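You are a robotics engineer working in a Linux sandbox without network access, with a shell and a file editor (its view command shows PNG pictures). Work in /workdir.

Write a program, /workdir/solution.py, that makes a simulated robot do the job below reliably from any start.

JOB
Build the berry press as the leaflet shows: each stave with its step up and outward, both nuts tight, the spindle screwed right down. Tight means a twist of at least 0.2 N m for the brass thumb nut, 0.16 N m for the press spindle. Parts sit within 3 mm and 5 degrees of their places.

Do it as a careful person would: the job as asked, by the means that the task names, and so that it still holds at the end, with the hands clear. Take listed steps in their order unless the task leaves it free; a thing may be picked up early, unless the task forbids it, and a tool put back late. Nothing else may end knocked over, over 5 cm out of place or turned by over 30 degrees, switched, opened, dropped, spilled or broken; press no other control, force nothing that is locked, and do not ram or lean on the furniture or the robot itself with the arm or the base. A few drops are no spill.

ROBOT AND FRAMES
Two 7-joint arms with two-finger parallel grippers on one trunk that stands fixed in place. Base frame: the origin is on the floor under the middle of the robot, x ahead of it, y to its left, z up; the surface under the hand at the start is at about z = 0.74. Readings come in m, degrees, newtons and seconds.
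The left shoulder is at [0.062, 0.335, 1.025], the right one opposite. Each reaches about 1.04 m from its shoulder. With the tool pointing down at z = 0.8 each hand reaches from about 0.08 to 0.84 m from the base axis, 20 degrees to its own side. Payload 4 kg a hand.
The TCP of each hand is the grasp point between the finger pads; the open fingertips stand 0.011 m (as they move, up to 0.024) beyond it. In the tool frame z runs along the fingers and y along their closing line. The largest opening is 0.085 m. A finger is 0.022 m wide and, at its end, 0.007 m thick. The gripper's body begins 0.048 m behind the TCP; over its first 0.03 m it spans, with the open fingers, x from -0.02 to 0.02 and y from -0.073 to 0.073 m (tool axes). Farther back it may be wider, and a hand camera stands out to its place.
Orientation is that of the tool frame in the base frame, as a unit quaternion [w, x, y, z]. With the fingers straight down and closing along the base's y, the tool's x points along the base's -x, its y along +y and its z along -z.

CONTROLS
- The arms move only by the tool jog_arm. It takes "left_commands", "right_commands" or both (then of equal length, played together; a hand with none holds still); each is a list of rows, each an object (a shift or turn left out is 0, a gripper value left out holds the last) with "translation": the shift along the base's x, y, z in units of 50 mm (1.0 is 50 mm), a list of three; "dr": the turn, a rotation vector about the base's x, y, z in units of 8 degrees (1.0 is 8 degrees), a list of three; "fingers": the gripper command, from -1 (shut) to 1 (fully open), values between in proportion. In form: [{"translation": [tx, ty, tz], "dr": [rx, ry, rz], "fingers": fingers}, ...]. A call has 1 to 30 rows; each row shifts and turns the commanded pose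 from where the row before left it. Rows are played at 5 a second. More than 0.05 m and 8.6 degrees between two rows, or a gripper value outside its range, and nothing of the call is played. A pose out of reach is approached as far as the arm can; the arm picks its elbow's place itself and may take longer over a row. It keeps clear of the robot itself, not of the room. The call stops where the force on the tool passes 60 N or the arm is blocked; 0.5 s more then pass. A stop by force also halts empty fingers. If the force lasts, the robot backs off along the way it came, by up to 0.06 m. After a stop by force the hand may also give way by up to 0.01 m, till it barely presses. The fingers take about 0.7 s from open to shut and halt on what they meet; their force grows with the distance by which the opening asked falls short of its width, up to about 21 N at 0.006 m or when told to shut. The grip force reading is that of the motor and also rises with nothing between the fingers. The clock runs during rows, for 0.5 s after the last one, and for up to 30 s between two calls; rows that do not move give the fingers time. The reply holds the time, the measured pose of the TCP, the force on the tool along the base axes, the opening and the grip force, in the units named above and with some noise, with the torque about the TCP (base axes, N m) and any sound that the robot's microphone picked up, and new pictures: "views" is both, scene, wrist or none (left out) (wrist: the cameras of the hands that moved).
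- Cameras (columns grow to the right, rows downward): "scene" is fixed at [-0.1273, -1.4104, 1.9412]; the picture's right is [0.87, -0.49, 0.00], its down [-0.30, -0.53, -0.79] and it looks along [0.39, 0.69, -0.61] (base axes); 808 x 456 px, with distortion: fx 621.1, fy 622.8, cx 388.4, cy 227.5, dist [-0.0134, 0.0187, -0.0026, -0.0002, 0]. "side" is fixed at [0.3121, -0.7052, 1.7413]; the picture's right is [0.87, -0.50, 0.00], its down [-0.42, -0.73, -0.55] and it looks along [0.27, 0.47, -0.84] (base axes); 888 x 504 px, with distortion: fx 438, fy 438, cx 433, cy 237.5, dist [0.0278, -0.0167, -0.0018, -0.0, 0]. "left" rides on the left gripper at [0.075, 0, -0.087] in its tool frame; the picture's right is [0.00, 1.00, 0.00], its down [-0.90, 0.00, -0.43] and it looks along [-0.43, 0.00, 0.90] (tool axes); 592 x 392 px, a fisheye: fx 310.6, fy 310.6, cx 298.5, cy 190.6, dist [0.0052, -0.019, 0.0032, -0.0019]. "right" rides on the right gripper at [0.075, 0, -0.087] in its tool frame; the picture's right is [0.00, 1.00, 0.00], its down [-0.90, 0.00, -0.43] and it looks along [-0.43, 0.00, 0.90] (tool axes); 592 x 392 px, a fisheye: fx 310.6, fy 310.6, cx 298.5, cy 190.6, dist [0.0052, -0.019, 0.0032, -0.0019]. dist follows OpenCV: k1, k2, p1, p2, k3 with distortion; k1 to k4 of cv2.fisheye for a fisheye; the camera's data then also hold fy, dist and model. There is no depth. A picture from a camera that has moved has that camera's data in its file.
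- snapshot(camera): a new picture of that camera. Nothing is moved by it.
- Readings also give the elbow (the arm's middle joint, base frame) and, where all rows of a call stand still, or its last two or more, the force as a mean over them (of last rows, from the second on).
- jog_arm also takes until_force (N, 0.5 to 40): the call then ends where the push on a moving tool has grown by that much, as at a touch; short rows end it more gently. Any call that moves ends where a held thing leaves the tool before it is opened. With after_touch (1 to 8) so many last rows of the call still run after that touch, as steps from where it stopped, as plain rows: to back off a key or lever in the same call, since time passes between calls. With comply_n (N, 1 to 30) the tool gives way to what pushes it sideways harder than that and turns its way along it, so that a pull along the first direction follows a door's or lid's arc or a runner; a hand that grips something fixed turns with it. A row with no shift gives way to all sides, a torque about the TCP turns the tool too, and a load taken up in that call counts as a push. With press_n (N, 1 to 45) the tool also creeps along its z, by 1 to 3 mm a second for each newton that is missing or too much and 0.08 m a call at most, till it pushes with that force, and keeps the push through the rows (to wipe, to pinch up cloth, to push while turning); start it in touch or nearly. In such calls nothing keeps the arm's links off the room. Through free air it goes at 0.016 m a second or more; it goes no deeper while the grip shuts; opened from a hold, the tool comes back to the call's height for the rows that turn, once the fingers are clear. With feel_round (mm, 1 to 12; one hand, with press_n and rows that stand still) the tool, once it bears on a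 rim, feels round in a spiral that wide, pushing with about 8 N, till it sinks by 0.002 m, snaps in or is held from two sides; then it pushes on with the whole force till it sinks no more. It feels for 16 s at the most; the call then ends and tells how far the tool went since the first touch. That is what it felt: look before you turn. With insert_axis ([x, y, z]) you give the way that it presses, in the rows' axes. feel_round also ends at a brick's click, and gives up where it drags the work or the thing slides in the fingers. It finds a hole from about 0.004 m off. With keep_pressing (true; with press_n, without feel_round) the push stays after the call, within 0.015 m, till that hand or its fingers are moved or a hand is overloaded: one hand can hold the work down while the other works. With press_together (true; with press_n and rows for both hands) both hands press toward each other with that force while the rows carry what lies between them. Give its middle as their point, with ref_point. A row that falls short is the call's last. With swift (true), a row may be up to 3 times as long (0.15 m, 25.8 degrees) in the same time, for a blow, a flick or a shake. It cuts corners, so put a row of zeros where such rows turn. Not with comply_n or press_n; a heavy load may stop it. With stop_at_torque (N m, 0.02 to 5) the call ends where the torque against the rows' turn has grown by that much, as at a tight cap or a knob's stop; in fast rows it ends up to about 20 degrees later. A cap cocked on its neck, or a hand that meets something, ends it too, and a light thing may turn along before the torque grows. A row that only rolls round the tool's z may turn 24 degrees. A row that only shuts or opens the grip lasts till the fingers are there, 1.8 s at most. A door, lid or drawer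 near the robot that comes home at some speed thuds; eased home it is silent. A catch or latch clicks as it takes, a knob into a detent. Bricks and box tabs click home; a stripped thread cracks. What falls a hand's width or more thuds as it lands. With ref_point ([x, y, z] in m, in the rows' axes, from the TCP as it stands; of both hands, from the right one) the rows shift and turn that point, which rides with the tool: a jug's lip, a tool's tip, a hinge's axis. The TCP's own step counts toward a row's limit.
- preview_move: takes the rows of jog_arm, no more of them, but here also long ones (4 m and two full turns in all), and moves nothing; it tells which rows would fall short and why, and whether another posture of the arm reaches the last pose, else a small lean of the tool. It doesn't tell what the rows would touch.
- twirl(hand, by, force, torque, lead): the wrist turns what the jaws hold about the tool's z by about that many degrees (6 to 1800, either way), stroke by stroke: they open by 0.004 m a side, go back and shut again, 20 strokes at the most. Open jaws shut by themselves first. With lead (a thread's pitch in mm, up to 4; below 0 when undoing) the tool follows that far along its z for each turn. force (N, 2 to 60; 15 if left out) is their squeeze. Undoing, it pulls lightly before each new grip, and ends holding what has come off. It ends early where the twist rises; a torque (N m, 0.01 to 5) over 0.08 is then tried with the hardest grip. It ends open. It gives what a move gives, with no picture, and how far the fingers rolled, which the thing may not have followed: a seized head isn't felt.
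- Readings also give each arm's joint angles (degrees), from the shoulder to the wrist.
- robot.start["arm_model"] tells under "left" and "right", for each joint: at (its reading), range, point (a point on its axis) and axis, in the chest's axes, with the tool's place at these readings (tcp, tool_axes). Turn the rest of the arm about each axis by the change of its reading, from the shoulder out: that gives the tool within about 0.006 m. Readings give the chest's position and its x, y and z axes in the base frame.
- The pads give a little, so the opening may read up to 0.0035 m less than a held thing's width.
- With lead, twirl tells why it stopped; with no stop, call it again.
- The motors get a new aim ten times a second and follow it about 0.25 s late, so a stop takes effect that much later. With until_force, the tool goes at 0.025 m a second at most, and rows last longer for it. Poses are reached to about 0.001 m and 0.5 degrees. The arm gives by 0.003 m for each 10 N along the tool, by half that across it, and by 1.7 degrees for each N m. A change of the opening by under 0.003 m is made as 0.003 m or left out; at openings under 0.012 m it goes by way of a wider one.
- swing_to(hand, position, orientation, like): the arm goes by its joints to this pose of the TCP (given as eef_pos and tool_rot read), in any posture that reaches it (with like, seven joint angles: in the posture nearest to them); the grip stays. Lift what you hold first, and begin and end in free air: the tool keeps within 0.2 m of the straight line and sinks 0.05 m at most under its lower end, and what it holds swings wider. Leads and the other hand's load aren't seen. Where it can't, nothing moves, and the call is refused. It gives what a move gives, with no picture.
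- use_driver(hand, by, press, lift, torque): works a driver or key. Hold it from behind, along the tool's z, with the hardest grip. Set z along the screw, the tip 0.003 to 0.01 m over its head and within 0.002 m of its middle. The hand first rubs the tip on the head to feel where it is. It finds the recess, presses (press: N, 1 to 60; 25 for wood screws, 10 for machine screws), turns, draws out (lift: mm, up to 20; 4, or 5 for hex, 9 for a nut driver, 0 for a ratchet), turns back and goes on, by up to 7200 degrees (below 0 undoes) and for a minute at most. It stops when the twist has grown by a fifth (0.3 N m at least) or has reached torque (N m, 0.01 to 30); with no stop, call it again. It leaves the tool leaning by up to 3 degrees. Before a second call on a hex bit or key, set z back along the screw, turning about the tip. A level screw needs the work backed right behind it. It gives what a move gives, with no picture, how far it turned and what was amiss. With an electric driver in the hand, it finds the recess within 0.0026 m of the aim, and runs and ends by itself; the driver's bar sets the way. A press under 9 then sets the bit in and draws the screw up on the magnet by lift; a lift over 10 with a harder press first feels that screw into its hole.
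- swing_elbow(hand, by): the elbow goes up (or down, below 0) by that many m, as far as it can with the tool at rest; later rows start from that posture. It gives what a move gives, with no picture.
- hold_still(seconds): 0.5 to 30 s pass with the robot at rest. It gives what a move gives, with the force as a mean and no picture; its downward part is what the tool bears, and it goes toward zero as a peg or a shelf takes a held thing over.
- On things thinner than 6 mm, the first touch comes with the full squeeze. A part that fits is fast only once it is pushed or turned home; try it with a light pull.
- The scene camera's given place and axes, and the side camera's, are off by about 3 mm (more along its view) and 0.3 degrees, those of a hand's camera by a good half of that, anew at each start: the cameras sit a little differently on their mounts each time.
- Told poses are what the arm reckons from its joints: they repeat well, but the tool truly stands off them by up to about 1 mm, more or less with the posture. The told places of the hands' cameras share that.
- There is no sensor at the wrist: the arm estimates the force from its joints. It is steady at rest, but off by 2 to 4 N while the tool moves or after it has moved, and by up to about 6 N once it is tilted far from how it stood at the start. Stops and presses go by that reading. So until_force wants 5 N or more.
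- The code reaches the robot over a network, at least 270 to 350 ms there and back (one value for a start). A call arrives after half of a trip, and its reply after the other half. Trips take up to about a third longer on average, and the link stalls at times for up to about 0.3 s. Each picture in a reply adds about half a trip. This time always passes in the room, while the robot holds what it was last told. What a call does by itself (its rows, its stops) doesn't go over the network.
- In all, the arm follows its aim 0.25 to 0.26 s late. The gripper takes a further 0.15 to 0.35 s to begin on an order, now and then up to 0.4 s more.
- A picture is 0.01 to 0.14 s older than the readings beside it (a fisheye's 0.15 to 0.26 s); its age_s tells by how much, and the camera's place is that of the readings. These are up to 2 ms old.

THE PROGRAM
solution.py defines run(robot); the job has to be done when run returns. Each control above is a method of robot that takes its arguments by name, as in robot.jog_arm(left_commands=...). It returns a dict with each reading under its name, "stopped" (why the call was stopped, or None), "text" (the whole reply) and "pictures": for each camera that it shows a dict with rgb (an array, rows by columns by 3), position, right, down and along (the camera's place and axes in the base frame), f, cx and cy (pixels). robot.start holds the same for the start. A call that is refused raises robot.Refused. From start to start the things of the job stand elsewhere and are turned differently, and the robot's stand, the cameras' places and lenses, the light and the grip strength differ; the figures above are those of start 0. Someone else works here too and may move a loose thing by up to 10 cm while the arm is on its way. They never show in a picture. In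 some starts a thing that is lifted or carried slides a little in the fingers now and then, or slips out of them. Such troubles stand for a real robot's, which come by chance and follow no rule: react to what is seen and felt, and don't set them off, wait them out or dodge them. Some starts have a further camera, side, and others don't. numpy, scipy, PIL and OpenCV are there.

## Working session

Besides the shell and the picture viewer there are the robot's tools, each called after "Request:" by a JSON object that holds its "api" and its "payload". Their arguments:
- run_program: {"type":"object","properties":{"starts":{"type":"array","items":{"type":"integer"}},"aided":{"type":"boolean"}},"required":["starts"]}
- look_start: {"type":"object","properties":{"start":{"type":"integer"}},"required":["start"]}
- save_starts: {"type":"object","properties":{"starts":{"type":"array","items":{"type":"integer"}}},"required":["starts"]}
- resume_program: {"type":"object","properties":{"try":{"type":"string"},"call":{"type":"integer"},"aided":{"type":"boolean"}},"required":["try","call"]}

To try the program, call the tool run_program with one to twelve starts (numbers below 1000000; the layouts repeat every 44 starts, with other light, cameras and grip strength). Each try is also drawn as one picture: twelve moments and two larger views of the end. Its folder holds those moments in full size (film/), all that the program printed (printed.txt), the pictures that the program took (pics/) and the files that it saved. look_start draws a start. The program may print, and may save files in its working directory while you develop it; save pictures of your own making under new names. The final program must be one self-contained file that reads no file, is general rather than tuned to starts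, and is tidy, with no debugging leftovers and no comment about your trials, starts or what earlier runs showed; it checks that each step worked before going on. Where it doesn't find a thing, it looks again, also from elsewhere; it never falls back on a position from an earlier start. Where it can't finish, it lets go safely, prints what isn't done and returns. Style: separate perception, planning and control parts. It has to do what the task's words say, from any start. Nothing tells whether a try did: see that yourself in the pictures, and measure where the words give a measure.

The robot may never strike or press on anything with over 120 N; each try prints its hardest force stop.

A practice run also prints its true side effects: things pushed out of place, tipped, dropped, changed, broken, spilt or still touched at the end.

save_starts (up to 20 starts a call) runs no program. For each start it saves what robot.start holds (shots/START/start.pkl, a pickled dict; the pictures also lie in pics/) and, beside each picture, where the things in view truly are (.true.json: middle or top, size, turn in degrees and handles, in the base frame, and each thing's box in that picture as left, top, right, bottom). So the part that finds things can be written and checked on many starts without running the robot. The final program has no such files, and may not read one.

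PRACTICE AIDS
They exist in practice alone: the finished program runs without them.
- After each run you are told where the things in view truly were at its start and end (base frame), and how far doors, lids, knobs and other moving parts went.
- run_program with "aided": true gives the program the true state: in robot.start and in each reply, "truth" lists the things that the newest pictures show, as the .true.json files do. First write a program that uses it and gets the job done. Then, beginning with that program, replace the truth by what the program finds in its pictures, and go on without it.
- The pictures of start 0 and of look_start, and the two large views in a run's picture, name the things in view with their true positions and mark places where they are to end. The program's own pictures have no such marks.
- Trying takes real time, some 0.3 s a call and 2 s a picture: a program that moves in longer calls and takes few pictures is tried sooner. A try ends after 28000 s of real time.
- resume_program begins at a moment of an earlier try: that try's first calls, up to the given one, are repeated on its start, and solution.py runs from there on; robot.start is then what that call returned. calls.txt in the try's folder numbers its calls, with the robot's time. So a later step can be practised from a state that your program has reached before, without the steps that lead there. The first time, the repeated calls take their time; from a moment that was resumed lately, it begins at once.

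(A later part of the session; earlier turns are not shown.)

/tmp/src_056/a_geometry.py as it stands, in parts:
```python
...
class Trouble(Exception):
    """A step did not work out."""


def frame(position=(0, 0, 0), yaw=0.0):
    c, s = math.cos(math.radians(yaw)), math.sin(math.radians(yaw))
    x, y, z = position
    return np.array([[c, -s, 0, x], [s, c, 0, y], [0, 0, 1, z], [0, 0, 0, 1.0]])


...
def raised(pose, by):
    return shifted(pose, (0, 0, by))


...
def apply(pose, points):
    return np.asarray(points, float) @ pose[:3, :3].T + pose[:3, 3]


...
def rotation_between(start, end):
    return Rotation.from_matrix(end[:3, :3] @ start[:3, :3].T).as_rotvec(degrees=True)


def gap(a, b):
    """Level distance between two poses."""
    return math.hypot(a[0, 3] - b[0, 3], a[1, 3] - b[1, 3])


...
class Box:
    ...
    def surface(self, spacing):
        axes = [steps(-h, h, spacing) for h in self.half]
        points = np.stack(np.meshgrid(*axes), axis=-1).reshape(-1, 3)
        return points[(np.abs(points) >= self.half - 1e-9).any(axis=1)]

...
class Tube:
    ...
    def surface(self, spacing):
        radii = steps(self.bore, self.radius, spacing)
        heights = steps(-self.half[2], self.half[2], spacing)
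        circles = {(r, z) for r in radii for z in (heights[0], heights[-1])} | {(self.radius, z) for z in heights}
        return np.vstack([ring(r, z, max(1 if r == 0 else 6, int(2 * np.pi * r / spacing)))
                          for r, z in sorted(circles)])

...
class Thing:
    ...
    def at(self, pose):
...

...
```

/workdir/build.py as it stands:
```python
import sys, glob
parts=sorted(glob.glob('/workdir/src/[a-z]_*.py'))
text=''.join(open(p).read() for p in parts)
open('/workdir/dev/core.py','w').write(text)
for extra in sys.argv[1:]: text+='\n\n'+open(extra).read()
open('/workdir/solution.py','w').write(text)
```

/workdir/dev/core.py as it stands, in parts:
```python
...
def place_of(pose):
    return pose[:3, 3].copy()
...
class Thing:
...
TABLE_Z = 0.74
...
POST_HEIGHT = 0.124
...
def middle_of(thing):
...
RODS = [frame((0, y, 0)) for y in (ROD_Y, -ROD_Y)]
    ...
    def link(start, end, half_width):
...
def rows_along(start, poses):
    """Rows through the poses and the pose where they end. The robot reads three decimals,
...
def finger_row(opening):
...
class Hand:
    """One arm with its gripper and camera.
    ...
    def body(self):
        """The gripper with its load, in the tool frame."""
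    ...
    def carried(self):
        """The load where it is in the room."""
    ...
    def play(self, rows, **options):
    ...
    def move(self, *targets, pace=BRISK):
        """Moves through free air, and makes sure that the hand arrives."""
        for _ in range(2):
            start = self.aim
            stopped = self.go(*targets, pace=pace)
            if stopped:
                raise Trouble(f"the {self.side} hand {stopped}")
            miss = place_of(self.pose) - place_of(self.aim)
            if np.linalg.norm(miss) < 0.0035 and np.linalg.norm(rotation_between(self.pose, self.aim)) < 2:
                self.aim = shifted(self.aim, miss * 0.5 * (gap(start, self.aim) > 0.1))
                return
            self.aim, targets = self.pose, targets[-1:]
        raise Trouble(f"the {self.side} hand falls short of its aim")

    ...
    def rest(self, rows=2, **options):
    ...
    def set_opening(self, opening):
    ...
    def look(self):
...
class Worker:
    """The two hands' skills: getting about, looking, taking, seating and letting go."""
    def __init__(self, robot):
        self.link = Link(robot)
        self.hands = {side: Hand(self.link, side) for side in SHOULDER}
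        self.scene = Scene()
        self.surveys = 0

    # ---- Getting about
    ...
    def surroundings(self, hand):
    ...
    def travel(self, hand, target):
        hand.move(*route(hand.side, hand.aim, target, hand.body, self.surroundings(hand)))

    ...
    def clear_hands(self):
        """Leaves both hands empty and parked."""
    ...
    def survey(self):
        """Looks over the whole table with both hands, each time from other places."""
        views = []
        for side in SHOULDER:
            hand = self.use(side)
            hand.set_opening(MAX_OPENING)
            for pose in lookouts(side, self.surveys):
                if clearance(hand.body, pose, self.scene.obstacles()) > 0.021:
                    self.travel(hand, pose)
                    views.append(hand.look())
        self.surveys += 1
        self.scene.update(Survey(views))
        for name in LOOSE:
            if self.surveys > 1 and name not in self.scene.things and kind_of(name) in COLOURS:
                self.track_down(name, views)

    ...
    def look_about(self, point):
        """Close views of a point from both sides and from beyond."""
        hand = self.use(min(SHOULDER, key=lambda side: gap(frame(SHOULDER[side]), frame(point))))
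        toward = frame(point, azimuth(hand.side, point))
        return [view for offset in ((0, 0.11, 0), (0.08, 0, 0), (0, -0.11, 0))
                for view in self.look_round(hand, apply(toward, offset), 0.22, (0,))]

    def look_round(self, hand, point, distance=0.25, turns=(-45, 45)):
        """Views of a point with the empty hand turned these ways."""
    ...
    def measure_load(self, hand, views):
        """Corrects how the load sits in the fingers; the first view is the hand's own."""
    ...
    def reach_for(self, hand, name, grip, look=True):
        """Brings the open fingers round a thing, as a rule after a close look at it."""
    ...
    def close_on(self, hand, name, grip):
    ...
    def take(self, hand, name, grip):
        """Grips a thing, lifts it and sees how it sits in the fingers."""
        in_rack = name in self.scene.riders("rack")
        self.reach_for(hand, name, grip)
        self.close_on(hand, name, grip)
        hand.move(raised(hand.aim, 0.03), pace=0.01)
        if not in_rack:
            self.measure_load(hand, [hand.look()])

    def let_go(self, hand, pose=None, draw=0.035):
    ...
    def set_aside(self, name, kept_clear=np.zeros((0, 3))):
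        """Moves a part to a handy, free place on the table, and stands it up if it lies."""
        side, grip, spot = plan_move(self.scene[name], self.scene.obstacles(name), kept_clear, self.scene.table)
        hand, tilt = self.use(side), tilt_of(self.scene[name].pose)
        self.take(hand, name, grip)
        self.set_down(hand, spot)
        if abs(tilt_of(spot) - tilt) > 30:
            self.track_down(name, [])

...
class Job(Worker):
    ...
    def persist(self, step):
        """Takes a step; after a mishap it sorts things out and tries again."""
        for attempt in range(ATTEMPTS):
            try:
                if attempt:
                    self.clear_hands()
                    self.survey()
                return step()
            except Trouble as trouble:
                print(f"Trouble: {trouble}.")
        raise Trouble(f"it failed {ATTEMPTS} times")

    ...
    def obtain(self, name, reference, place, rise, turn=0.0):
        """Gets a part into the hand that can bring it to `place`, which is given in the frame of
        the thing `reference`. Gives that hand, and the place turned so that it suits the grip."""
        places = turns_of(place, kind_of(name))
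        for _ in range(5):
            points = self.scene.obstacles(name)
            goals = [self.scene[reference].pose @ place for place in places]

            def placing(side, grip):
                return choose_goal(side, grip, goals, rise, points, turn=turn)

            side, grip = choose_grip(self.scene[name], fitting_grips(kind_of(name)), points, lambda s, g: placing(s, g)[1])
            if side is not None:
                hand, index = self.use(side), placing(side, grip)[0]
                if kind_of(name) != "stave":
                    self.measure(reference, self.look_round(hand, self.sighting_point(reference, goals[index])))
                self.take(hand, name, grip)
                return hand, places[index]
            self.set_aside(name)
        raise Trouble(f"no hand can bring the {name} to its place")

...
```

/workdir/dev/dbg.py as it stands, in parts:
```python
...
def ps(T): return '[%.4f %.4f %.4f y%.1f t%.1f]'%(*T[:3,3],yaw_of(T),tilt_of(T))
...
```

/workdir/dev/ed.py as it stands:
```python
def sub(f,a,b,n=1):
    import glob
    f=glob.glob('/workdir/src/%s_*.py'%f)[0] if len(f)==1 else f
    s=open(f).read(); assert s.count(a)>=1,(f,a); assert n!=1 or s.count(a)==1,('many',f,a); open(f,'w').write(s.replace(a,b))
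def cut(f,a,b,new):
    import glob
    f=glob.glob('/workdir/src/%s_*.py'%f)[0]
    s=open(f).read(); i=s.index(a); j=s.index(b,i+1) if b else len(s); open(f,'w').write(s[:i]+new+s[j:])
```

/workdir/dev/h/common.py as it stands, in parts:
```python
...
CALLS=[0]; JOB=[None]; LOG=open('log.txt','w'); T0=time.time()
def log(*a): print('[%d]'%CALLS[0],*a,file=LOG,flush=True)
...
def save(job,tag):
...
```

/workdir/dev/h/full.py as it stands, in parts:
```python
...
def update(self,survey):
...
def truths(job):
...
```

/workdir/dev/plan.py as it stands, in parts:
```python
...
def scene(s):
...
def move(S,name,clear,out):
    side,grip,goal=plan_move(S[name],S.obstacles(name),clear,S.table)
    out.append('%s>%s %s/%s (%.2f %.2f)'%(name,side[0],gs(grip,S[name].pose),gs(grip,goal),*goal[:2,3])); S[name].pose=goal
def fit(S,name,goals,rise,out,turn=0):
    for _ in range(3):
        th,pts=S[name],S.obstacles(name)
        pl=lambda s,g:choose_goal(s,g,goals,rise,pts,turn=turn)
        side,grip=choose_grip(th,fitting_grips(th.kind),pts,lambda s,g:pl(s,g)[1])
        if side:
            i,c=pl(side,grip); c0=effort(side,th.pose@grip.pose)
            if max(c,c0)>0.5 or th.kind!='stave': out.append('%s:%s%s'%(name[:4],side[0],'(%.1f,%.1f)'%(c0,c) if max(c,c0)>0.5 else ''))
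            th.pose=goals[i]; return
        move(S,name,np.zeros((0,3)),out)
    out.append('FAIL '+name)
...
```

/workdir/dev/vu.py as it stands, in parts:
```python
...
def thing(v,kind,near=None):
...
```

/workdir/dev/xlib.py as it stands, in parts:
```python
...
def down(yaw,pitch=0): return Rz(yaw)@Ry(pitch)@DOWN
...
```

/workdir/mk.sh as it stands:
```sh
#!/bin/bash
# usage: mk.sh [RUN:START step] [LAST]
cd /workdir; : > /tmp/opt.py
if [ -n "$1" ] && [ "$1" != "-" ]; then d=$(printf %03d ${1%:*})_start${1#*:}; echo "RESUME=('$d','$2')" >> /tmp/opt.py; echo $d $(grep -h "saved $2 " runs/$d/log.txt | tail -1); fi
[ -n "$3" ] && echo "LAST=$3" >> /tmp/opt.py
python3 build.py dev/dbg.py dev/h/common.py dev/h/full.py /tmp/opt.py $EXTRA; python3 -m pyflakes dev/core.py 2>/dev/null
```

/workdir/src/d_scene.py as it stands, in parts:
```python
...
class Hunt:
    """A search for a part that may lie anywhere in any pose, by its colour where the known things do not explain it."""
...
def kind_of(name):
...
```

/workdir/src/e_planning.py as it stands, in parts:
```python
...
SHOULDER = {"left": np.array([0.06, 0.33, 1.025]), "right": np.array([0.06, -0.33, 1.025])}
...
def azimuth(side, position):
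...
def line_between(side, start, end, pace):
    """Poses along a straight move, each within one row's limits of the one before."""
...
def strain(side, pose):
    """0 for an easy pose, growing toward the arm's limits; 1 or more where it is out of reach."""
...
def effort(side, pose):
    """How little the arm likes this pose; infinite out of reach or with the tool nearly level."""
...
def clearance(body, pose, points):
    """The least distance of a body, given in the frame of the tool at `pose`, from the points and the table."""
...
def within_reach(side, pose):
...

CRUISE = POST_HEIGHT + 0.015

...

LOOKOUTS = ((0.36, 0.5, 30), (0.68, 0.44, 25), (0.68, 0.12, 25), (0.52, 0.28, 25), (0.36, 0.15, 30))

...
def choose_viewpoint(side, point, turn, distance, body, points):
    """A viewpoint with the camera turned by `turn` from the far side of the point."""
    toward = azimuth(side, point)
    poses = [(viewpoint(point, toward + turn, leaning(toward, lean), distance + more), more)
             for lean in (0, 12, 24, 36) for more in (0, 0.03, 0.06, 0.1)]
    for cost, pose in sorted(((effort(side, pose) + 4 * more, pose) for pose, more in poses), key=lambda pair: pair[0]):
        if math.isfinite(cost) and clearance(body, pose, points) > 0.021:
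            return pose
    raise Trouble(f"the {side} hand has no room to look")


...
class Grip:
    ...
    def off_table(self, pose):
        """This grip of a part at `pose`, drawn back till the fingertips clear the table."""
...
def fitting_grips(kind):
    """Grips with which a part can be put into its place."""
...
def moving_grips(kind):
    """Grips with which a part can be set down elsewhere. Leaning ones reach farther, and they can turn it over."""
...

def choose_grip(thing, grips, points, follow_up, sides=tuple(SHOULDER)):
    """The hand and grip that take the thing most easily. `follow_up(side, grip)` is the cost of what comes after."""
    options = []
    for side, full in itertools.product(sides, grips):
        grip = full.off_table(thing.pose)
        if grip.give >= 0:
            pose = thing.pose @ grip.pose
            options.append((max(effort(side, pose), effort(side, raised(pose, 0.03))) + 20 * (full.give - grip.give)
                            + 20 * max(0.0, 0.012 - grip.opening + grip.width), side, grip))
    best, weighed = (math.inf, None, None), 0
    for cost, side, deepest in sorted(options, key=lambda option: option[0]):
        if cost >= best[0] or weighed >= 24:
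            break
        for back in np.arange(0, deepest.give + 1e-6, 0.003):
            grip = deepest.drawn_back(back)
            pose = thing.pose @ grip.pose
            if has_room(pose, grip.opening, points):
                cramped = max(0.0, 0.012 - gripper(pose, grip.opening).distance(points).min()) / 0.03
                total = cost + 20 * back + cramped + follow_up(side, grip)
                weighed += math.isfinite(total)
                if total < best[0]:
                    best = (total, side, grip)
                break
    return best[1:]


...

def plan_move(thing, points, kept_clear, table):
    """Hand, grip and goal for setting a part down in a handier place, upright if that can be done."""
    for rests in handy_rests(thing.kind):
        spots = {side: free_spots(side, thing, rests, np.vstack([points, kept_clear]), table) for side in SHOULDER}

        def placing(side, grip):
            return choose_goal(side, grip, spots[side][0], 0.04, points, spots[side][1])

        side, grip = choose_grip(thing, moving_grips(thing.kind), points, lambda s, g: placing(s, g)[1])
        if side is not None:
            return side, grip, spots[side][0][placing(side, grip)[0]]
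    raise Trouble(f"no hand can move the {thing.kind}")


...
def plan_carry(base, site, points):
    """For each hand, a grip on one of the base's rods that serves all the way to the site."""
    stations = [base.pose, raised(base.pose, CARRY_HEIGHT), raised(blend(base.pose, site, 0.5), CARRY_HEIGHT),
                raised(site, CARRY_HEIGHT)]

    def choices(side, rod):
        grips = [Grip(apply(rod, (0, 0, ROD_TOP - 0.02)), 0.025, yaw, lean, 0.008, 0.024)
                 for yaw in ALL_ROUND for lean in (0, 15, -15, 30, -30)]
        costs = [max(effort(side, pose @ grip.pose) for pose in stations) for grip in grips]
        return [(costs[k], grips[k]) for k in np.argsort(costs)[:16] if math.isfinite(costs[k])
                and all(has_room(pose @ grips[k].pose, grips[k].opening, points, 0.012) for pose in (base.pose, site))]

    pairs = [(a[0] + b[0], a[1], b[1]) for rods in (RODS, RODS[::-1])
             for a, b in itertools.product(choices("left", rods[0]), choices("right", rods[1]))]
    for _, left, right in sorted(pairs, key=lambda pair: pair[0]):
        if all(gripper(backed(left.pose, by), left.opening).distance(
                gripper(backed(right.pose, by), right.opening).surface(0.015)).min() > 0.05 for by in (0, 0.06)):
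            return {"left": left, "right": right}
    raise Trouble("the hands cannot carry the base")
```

```bash
cd /workdir/dev; cat > /tmp/e1.py <<'E'
from ed import *
sub('a','''    """A step did not work out."""
''','''    """A step did not work out."""


class NoWay(Trouble):
    """No plan was found, so nothing has moved."""
''')
cut('e','CRUISE = POST_HEIGHT + 0.015','LOOKOUTS = ','''CRUISE, SKIM = POST_HEIGHT + 0.015, 0.055


def at_height(body, pose, height):
    """The pose, raised or lowered till the body's lowest point is this high over the table."""
    return raised(pose, TABLE_Z + height - body.at(pose @ body.pose).surface(0.03)[:, 2].min())


def route(side, start, end, body, points, cruise=CRUISE, margin=0.02):
    """Corners of a way from start to end that keeps the body off the points: up, across and down.
    A long way passes over all loose things, since they may have been moved."""
    def passable(a, b, room):
        return all(strain(side, pose) < 1.1 and clearance(body, pose, points) >= room
                   for pose in line_between(side, a, b, 0.015))

    def corner(pose, height):
        return within_reach(side, raised(pose, max(0.0, height - pose[2, 3])))

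    lowest = min(start[2, 3], end[2, 3])
    cruising = max(lowest, *(at_height(body, pose, cruise)[2, 3] * (gap(start, end) > 0.15) for pose in (start, end)))
    if cruising == lowest and clearance(body, start, points) >= margin and passable(start, end, margin):
        return [end]
    near_start, near_end = (min(0.004, clearance(body, pose, points) - 0.001) for pose in (start, end))
    for room, first in ((margin, cruising), (0.4 * margin, lowest)):
        for height in np.arange(first, 1.16, 0.02):
            a, b = corner(start, height), corner(end, height)
            if (clearance(body, a, points) >= room and clearance(body, b, points) >= room and passable(a, b, room)
                    and passable(start, a, near_start) and passable(b, end, near_end)):
                return [a, b, end]
    raise NoWay("there is no free way for the hand")


def low_route(side, start, end, body, points):
    """A way for a load that keeps it low wherever the table is bare, so that a fall does little harm."""
    stations = [at_height(body, pose, SKIM) for pose in (start, *line_between(side, start, end, 0.02))]
    corners = [start]
    for free, run in itertools.groupby(stations, lambda pose: strain(side, pose) < 1 and clearance(body, pose, points) > 0.03):
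        run = list(run)
        if free and gap(run[0], run[-1]) > 0.07:
            corners += route(side, corners[-1], run[0], body, points, 0) + run[2:-1:2] + run[-1:]
    return corners[1:] + route(side, corners[-1], end, body, points, 0)


''')
sub('e','raise Trouble(f"the {side} hand has no room to look")','raise NoWay(f"the {side} hand has no room to look")')
sub('e','''def choose_grip(thing, grips, points, follow_up, sides=tuple(SHOULDER)):
    """The hand and grip that take the thing most easily. `follow_up(side, grip)` is the cost of what comes after."""
    options = []
    for side, full in itertools.product(sides, grips):
        grip = full.off_table(thing.pose)
        if grip.give >= 0:
            pose = thing.pose @ grip.pose
            options.append((max(effort(side, pose), effort(side, raised(pose, 0.03))) + 20 * (full.give - grip.give)
                            + 20 * max(0.0, 0.012 - grip.opening + grip.width), side, grip))
''','''def choose_grip(thing, grips, points, follow_up, failed):
    """The hand and grip that take the thing most easily. `follow_up(side, grip)` is the cost of what comes after.
    A grip costs more for each like one that has `failed`, given as a side and a tool pose."""
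    options = []
    for side, full in itertools.product(SHOULDER, grips):
        grip = full.off_table(thing.pose)
        if grip.give >= 0:
            pose = thing.pose @ grip.pose
            like = sum(hand == side and gap(pose, other) < 0.012 and np.linalg.norm(rotation_between(pose, other)) < 12
                       for hand, other in failed)
            options.append((max(effort(side, pose), effort(side, raised(pose, 0.03))) + 20 * (full.give - grip.give)
                            + 20 * max(0.0, 0.012 - grip.opening + grip.width) + 0.5 * like, side, grip))
''')
sub('e','def plan_move(thing, points, kept_clear, table):','def plan_move(thing, points, kept_clear, table, failed):')
sub('e','moving_grips(thing.kind), points, lambda s, g: placing(s, g)[1])','moving_grips(thing.kind), points, lambda s, g: placing(s, g)[1], failed)')
sub('e','''    pairs = [(a[0] + b[0], a[1], b[1]) for rods in (RODS, RODS[::-1])
             for a, b in itertools.product(choices("left", rods[0]), choices("right", rods[1]))]
''','''    def crossing(left, right):
        return max(0.0, *((pose @ (right - left))[1, 3] for pose in stations))

    pairs = [(a[0] + b[0] + 4 * crossing(*rods), a[1], b[1]) for rods in (RODS, RODS[::-1])
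             for a, b in itertools.product(choices("left", rods[0]), choices("right", rods[1]))]
''')
sub('g','''        self.surveys = 0
''','''        self.surveys, self.failed_grips = 0, []
''')
sub('g','''        hand.move(*route(hand.side, hand.aim, target, hand.body, self.surroundings(hand)))''',
'''        hand.move(*(low_route if hand.load else route)(hand.side, hand.aim, target, hand.body, self.surroundings(hand)))''')
sub('g','''        toward = frame(point, azimuth(hand.side, point))
        return [view for offset in ((0, 0.11, 0), (0.08, 0, 0), (0, -0.11, 0))
                for view in self.look_round(hand, apply(toward, offset), 0.22, (0,))]
''','''        views = []
        for offset in ((0, 0.11, 0), (0.08, 0, 0), (0, -0.11, 0)):
            with contextlib.suppress(NoWay):
                views += self.look_round(hand, apply(frame(point, azimuth(hand.side, point)), offset), 0.22, (0,))
        return views
''')
sub('g','''        self.reach_for(hand, name, grip)
        self.close_on(hand, name, grip)
        hand.move(raised(hand.aim, 0.03), pace=0.01)
        if not in_rack:
            self.measure_load(hand, [hand.look()])
''','''        self.failed_grips.append((hand.side, self.scene[name].pose @ grip.pose))
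        self.reach_for(hand, name, grip)
        self.close_on(hand, name, grip)
        hand.move(raised(hand.aim, 0.03), pace=0.01)
        if not in_rack:
            self.measure_load(hand, [hand.look()])
        self.failed_grips.pop()
''')
sub('g','kept_clear, self.scene.table)','kept_clear, self.scene.table, self.failed_grips)')
sub('g','''        if stopped:
            raise Trouble(f"the hands with the base {stopped}")''','''        self.clear_hands()
        if stopped:
            raise Trouble(f"the hands with the base {stopped}")''')
sub('h','''            side, grip = choose_grip(self.scene[name], fitting_grips(kind_of(name)), points, lambda s, g: placing(s, g)[1])''',
'''            side, grip = choose_grip(self.scene[name], fitting_grips(kind_of(name)), points,
                                     lambda s, g: placing(s, g)[1], self.failed_grips)''')
E
PYTHONPATH=$PYTHONPATH:. python3 /tmp/e1.py; cd ..; python3 build.py; grep -n "^def gap" -A4 src/a_geometry.py; cd dev; sed -i 's/clear,S.table)/clear,S.table,[])/; s/lambda s,g:pl(s,g)\[1\])/lambda s,g:pl(s,g)[1],[])/' plan.py; python3 plan.py 0 7 3 8 11 15 20 > /tmp/p1 & python3 plan.py 22 27 30 1 2 4 6 > /tmp/p2; wait; cat /tmp/p1 /tmp/p2 | sed 's/stave [0-9]*>r[^|]*| //g; s/ lean0\/lean0//g' | cut -c1-330
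```

```text
86:def gap(a, b):
87-    """Level distance between two poses."""
88-    return math.hypot(a[0, 3] - b[0, 3], a[1, 3] - b[1, 3])
89-
90-
0 site 0.48 -0.04 turn 0 | beam>l (0.58 0.36) | stamp>l (0.54 0.53) | post 2>r (0.43 -0.31) | carry lean15 lean15 | pan:r | hoop>l lean30/lean30 (0.58 0.21) | hoop:l | stam:l | post:l | post:r | beam:l | nut :r | nut :r | spin:r(0.1,0.8) 13s
7 site 0.56 -0.04 turn -15 | beam>l (0.58 0.51) | stamp>l (0.49 0.23) | carry lean15 lean15 | pan:r | stav:r(0.7,0.1) | hoop:l | stam:l | post:l | post:l | beam:l | nut :r | nut :r(0.0,0.7) | spindle>r lean3/lean3 (0.52 -0.52) | spin:r 15s
3 site 0.48 0.00 turn 0 | beam>r (0.54 -0.54) | stamp>l (0.45 0.23) | post 1>l (0.58 0.30) | carry lean15 lean15 | pan:l | stav:r(0.6,0.0) | hoop:l | stam:l | post:l | post:l | beam:r | nut :r | nut :r | spin:r(0.3,0.8) 10s
8 site 0.44 -0.02 turn 0 | beam>l (0.47 0.34) | carry lean15 lean0 | pan:r | hoop:l | stam:l | post:l | post:l | beam:l | nut :r | nut :r | spin:r(0.2,0.6) 6s
11 site 0.52 -0.04 turn 70 | beam>l lean15/lean15 (0.43 0.38) | stamp>l (0.49 0.19) | post 2>r (0.43 -0.33) | carry lean30 lean15 | pan:l | stav:r(0.7,0.1) | hoop>l lean30/lean30 (0.56 0.55) | hoop:l | stam:l | post:l | post:r | beam:l | nut :r | nut :r | spin:r 10s
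15 site 0.49 -0.02 turn 70 | beam>l (0.54 0.53) | nut 2>r (0.54 -0.25) | carry lean30 lean15 | pan:l | hoop:l | stam:l | post:l | post:l | beam:l | nut :r | nut :r | spin:r(0.1,0.6) 8s
20 site 0.48 -0.02 turn 0 | beam>r (0.54 -0.56) | carry lean15 lean0 | pan:l | hoop:l | stam:l | post:l | post:l | beam:r | nut :r | nut :r | spindle>r lean3/lean3 (0.45 -0.62) | spin:r(0.2,0.6) 7s
22 site 0.54 0.02 turn 15 | pan>l lean30/lean30 (0.56 0.47) | beam>r (0.49 -0.27) | post 1>l (0.47 0.21) | post 2>l (0.47 0.34) | carry lean30 lean15 | pan:l | hoop:l | stam:l | post:l | post:l | beam:r | nut :r | nut :r | spin:r 15s
27 site 0.48 0.00 turn 0 | beam>l (0.54 0.49) | post 2>l (0.43 0.36) | carry lean30 lean15 | pan:l | stav:r(0.6,0.0) | hoop:l | stam:l | post:l | post:l | beam:l | nut :r | nut :r | spin:r(0.1,0.6) 9s
30 site 0.49 0.00 turn 15 | pan>l lean30/lean30 (0.58 0.53) | beam>r (0.45 -0.52) | carry lean30 lean0 | pan:l | stav:r(0.6,0.0) | stav:r(0.6,0.0) | stav:r(0.6,0.0) | stav:r(0.7,0.1) | hoop:l | stam:l | post:l | post:l | beam:r | nut :r | nut :r | spindle>r lean3/lean3 (0.49 -0.42) | spin:r 10s
1 site 0.45 0.00 turn 0 | beam>l (0.43 0.53) | nut 2>r (0.45 -0.21) | carry lean0 lean0 | pan:l | hoop:l | stam:l | post:l | post:l | beam:l | nut :r | nut :r | spindle>r lean3/lean3 (0.44 -0.52) | spin:r 10s
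2 site 0.45 0.02 turn 0 | beam>r (0.49 -0.50) | carry lean0 lean0 | pan:l | hoop:l | stam:l | post:l | post:l | beam:r | nut 1>r lean15/lean15 (0.39 -0.19) | nut :r | nut :r | spin:r(0.1,0.8) 11s
4 site 0.46 -0.10 turn 50 | beam>l (0.43 0.42) | carry lean30 lean15 | pan:r | hoop:l | stam:l | post:l | post:l | beam:l | nut :r | nut :r | spin:r(0.5,0.8) 8s
6 site 0.46 0.00 turn 0 | beam>l (0.54 0.51) | carry lean0 lean0 | pan:l | hoop:l | stam:l | post:l | post:l | beam:l | nut :r | nut :r | spindle>r lean3/lean3 (0.42 -0.54) | spin:r 8s
```

```bash
cd /workdir; cat > dev/h/drops.py <<'E'
import random
RATE=globals().get('RATE',0.15); _R=[None]
_co=Worker.close_on
def close_on(self,hand,name,grip):
    _co(self,hand,name,grip)
    if _R[0] is None: _R[0]=random.Random(int(1e4*self.link.robot.start['left_eef_pos'][0])+CALLS[0]+globals().get('SEED',0))
    r=_R[0]; rate=RATE*(0.6 if 'stave' in name else 1.4)
    hand.doom=(r.uniform(0.01,0.03) if r.random()<0.2 else r.uniform(0.03,0.45)) if r.random()<rate else None
Worker.close_on=close_on
_fo=Hand.follow
def follow(self,poses,**o):
    if not self.load or getattr(self,'doom',None) is None or o: return _fo(self,poses,**o)
    d=np.cumsum([np.linalg.norm(place_of(b)-place_of(a)) for a,b in zip([self.aim,*poses],poses)])
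    if not len(d) or d[-1]<self.doom:
        self.doom-=d[-1] if len(d) else 0; return _fo(self,poses,**o)
    k=int(np.argmax(d>=self.doom)); self.doom=None
    if k>25: _fo(self,poses[:k-5]); poses=poses[k-5:]; k=5
    rows,end=rows_along(self.aim,poses[:k+1])
    for r in rows[max(0,k-1):]: r.update(finger_row(min(0.085,self.opening+0.012)))
    r=self.play(rows); self.aim=self.pose
    log('DROP',self.load_name,ps(self.carried.pose),r['stopped'])
    self.rest(3); self.set_opening(0)
    return 'dropped it (harness)'
Hand.follow=follow
E
cat >> dev/h/full.py <<'E'
_hf=Hunt.find
def hfind(self):
    t0=time.time(); r=_hf(self); log('hunt',self.kind,len(self.views),'NONE' if r is None else ps(r.pose)+' mid '+str(np.round(middle_of(r),3)),'%.0fs'%(time.time()-t0)); return r
Hunt.find=hfind
_pm=plan_move
def plan_move(thing,*a):
    r=_pm(thing,*a); log('plan_move',thing.kind,ps(thing.pose),'->',r[0],ps(r[2])); return r
_sv=Worker.survey
def survey(self):
    _sv(self)
    if self.surveys>1: truths(self); save(self,'r%d'%self.surveys)
Worker.survey=survey
E
cat dev/rep.sh; EXTRA="dev/h/drops.py" ./mk.sh
```

```text
#!/bin/bash
for d in /workdir/runs/$(printf %03d $1)_start${2:-*}; do echo "#### $(basename $d) $(grep saved $d/log.txt | tail -1)"; grep -E "TROUBLE|STOP|SOUND|MISSING \['|Error" $d/log.txt | grep -v "twirl the twist\|torque grew" | sed 's/< .*persist//; s/; the commanded pose is now the measured one//' | cut -c1-${W:-150} | head -${N:-25}; done
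```

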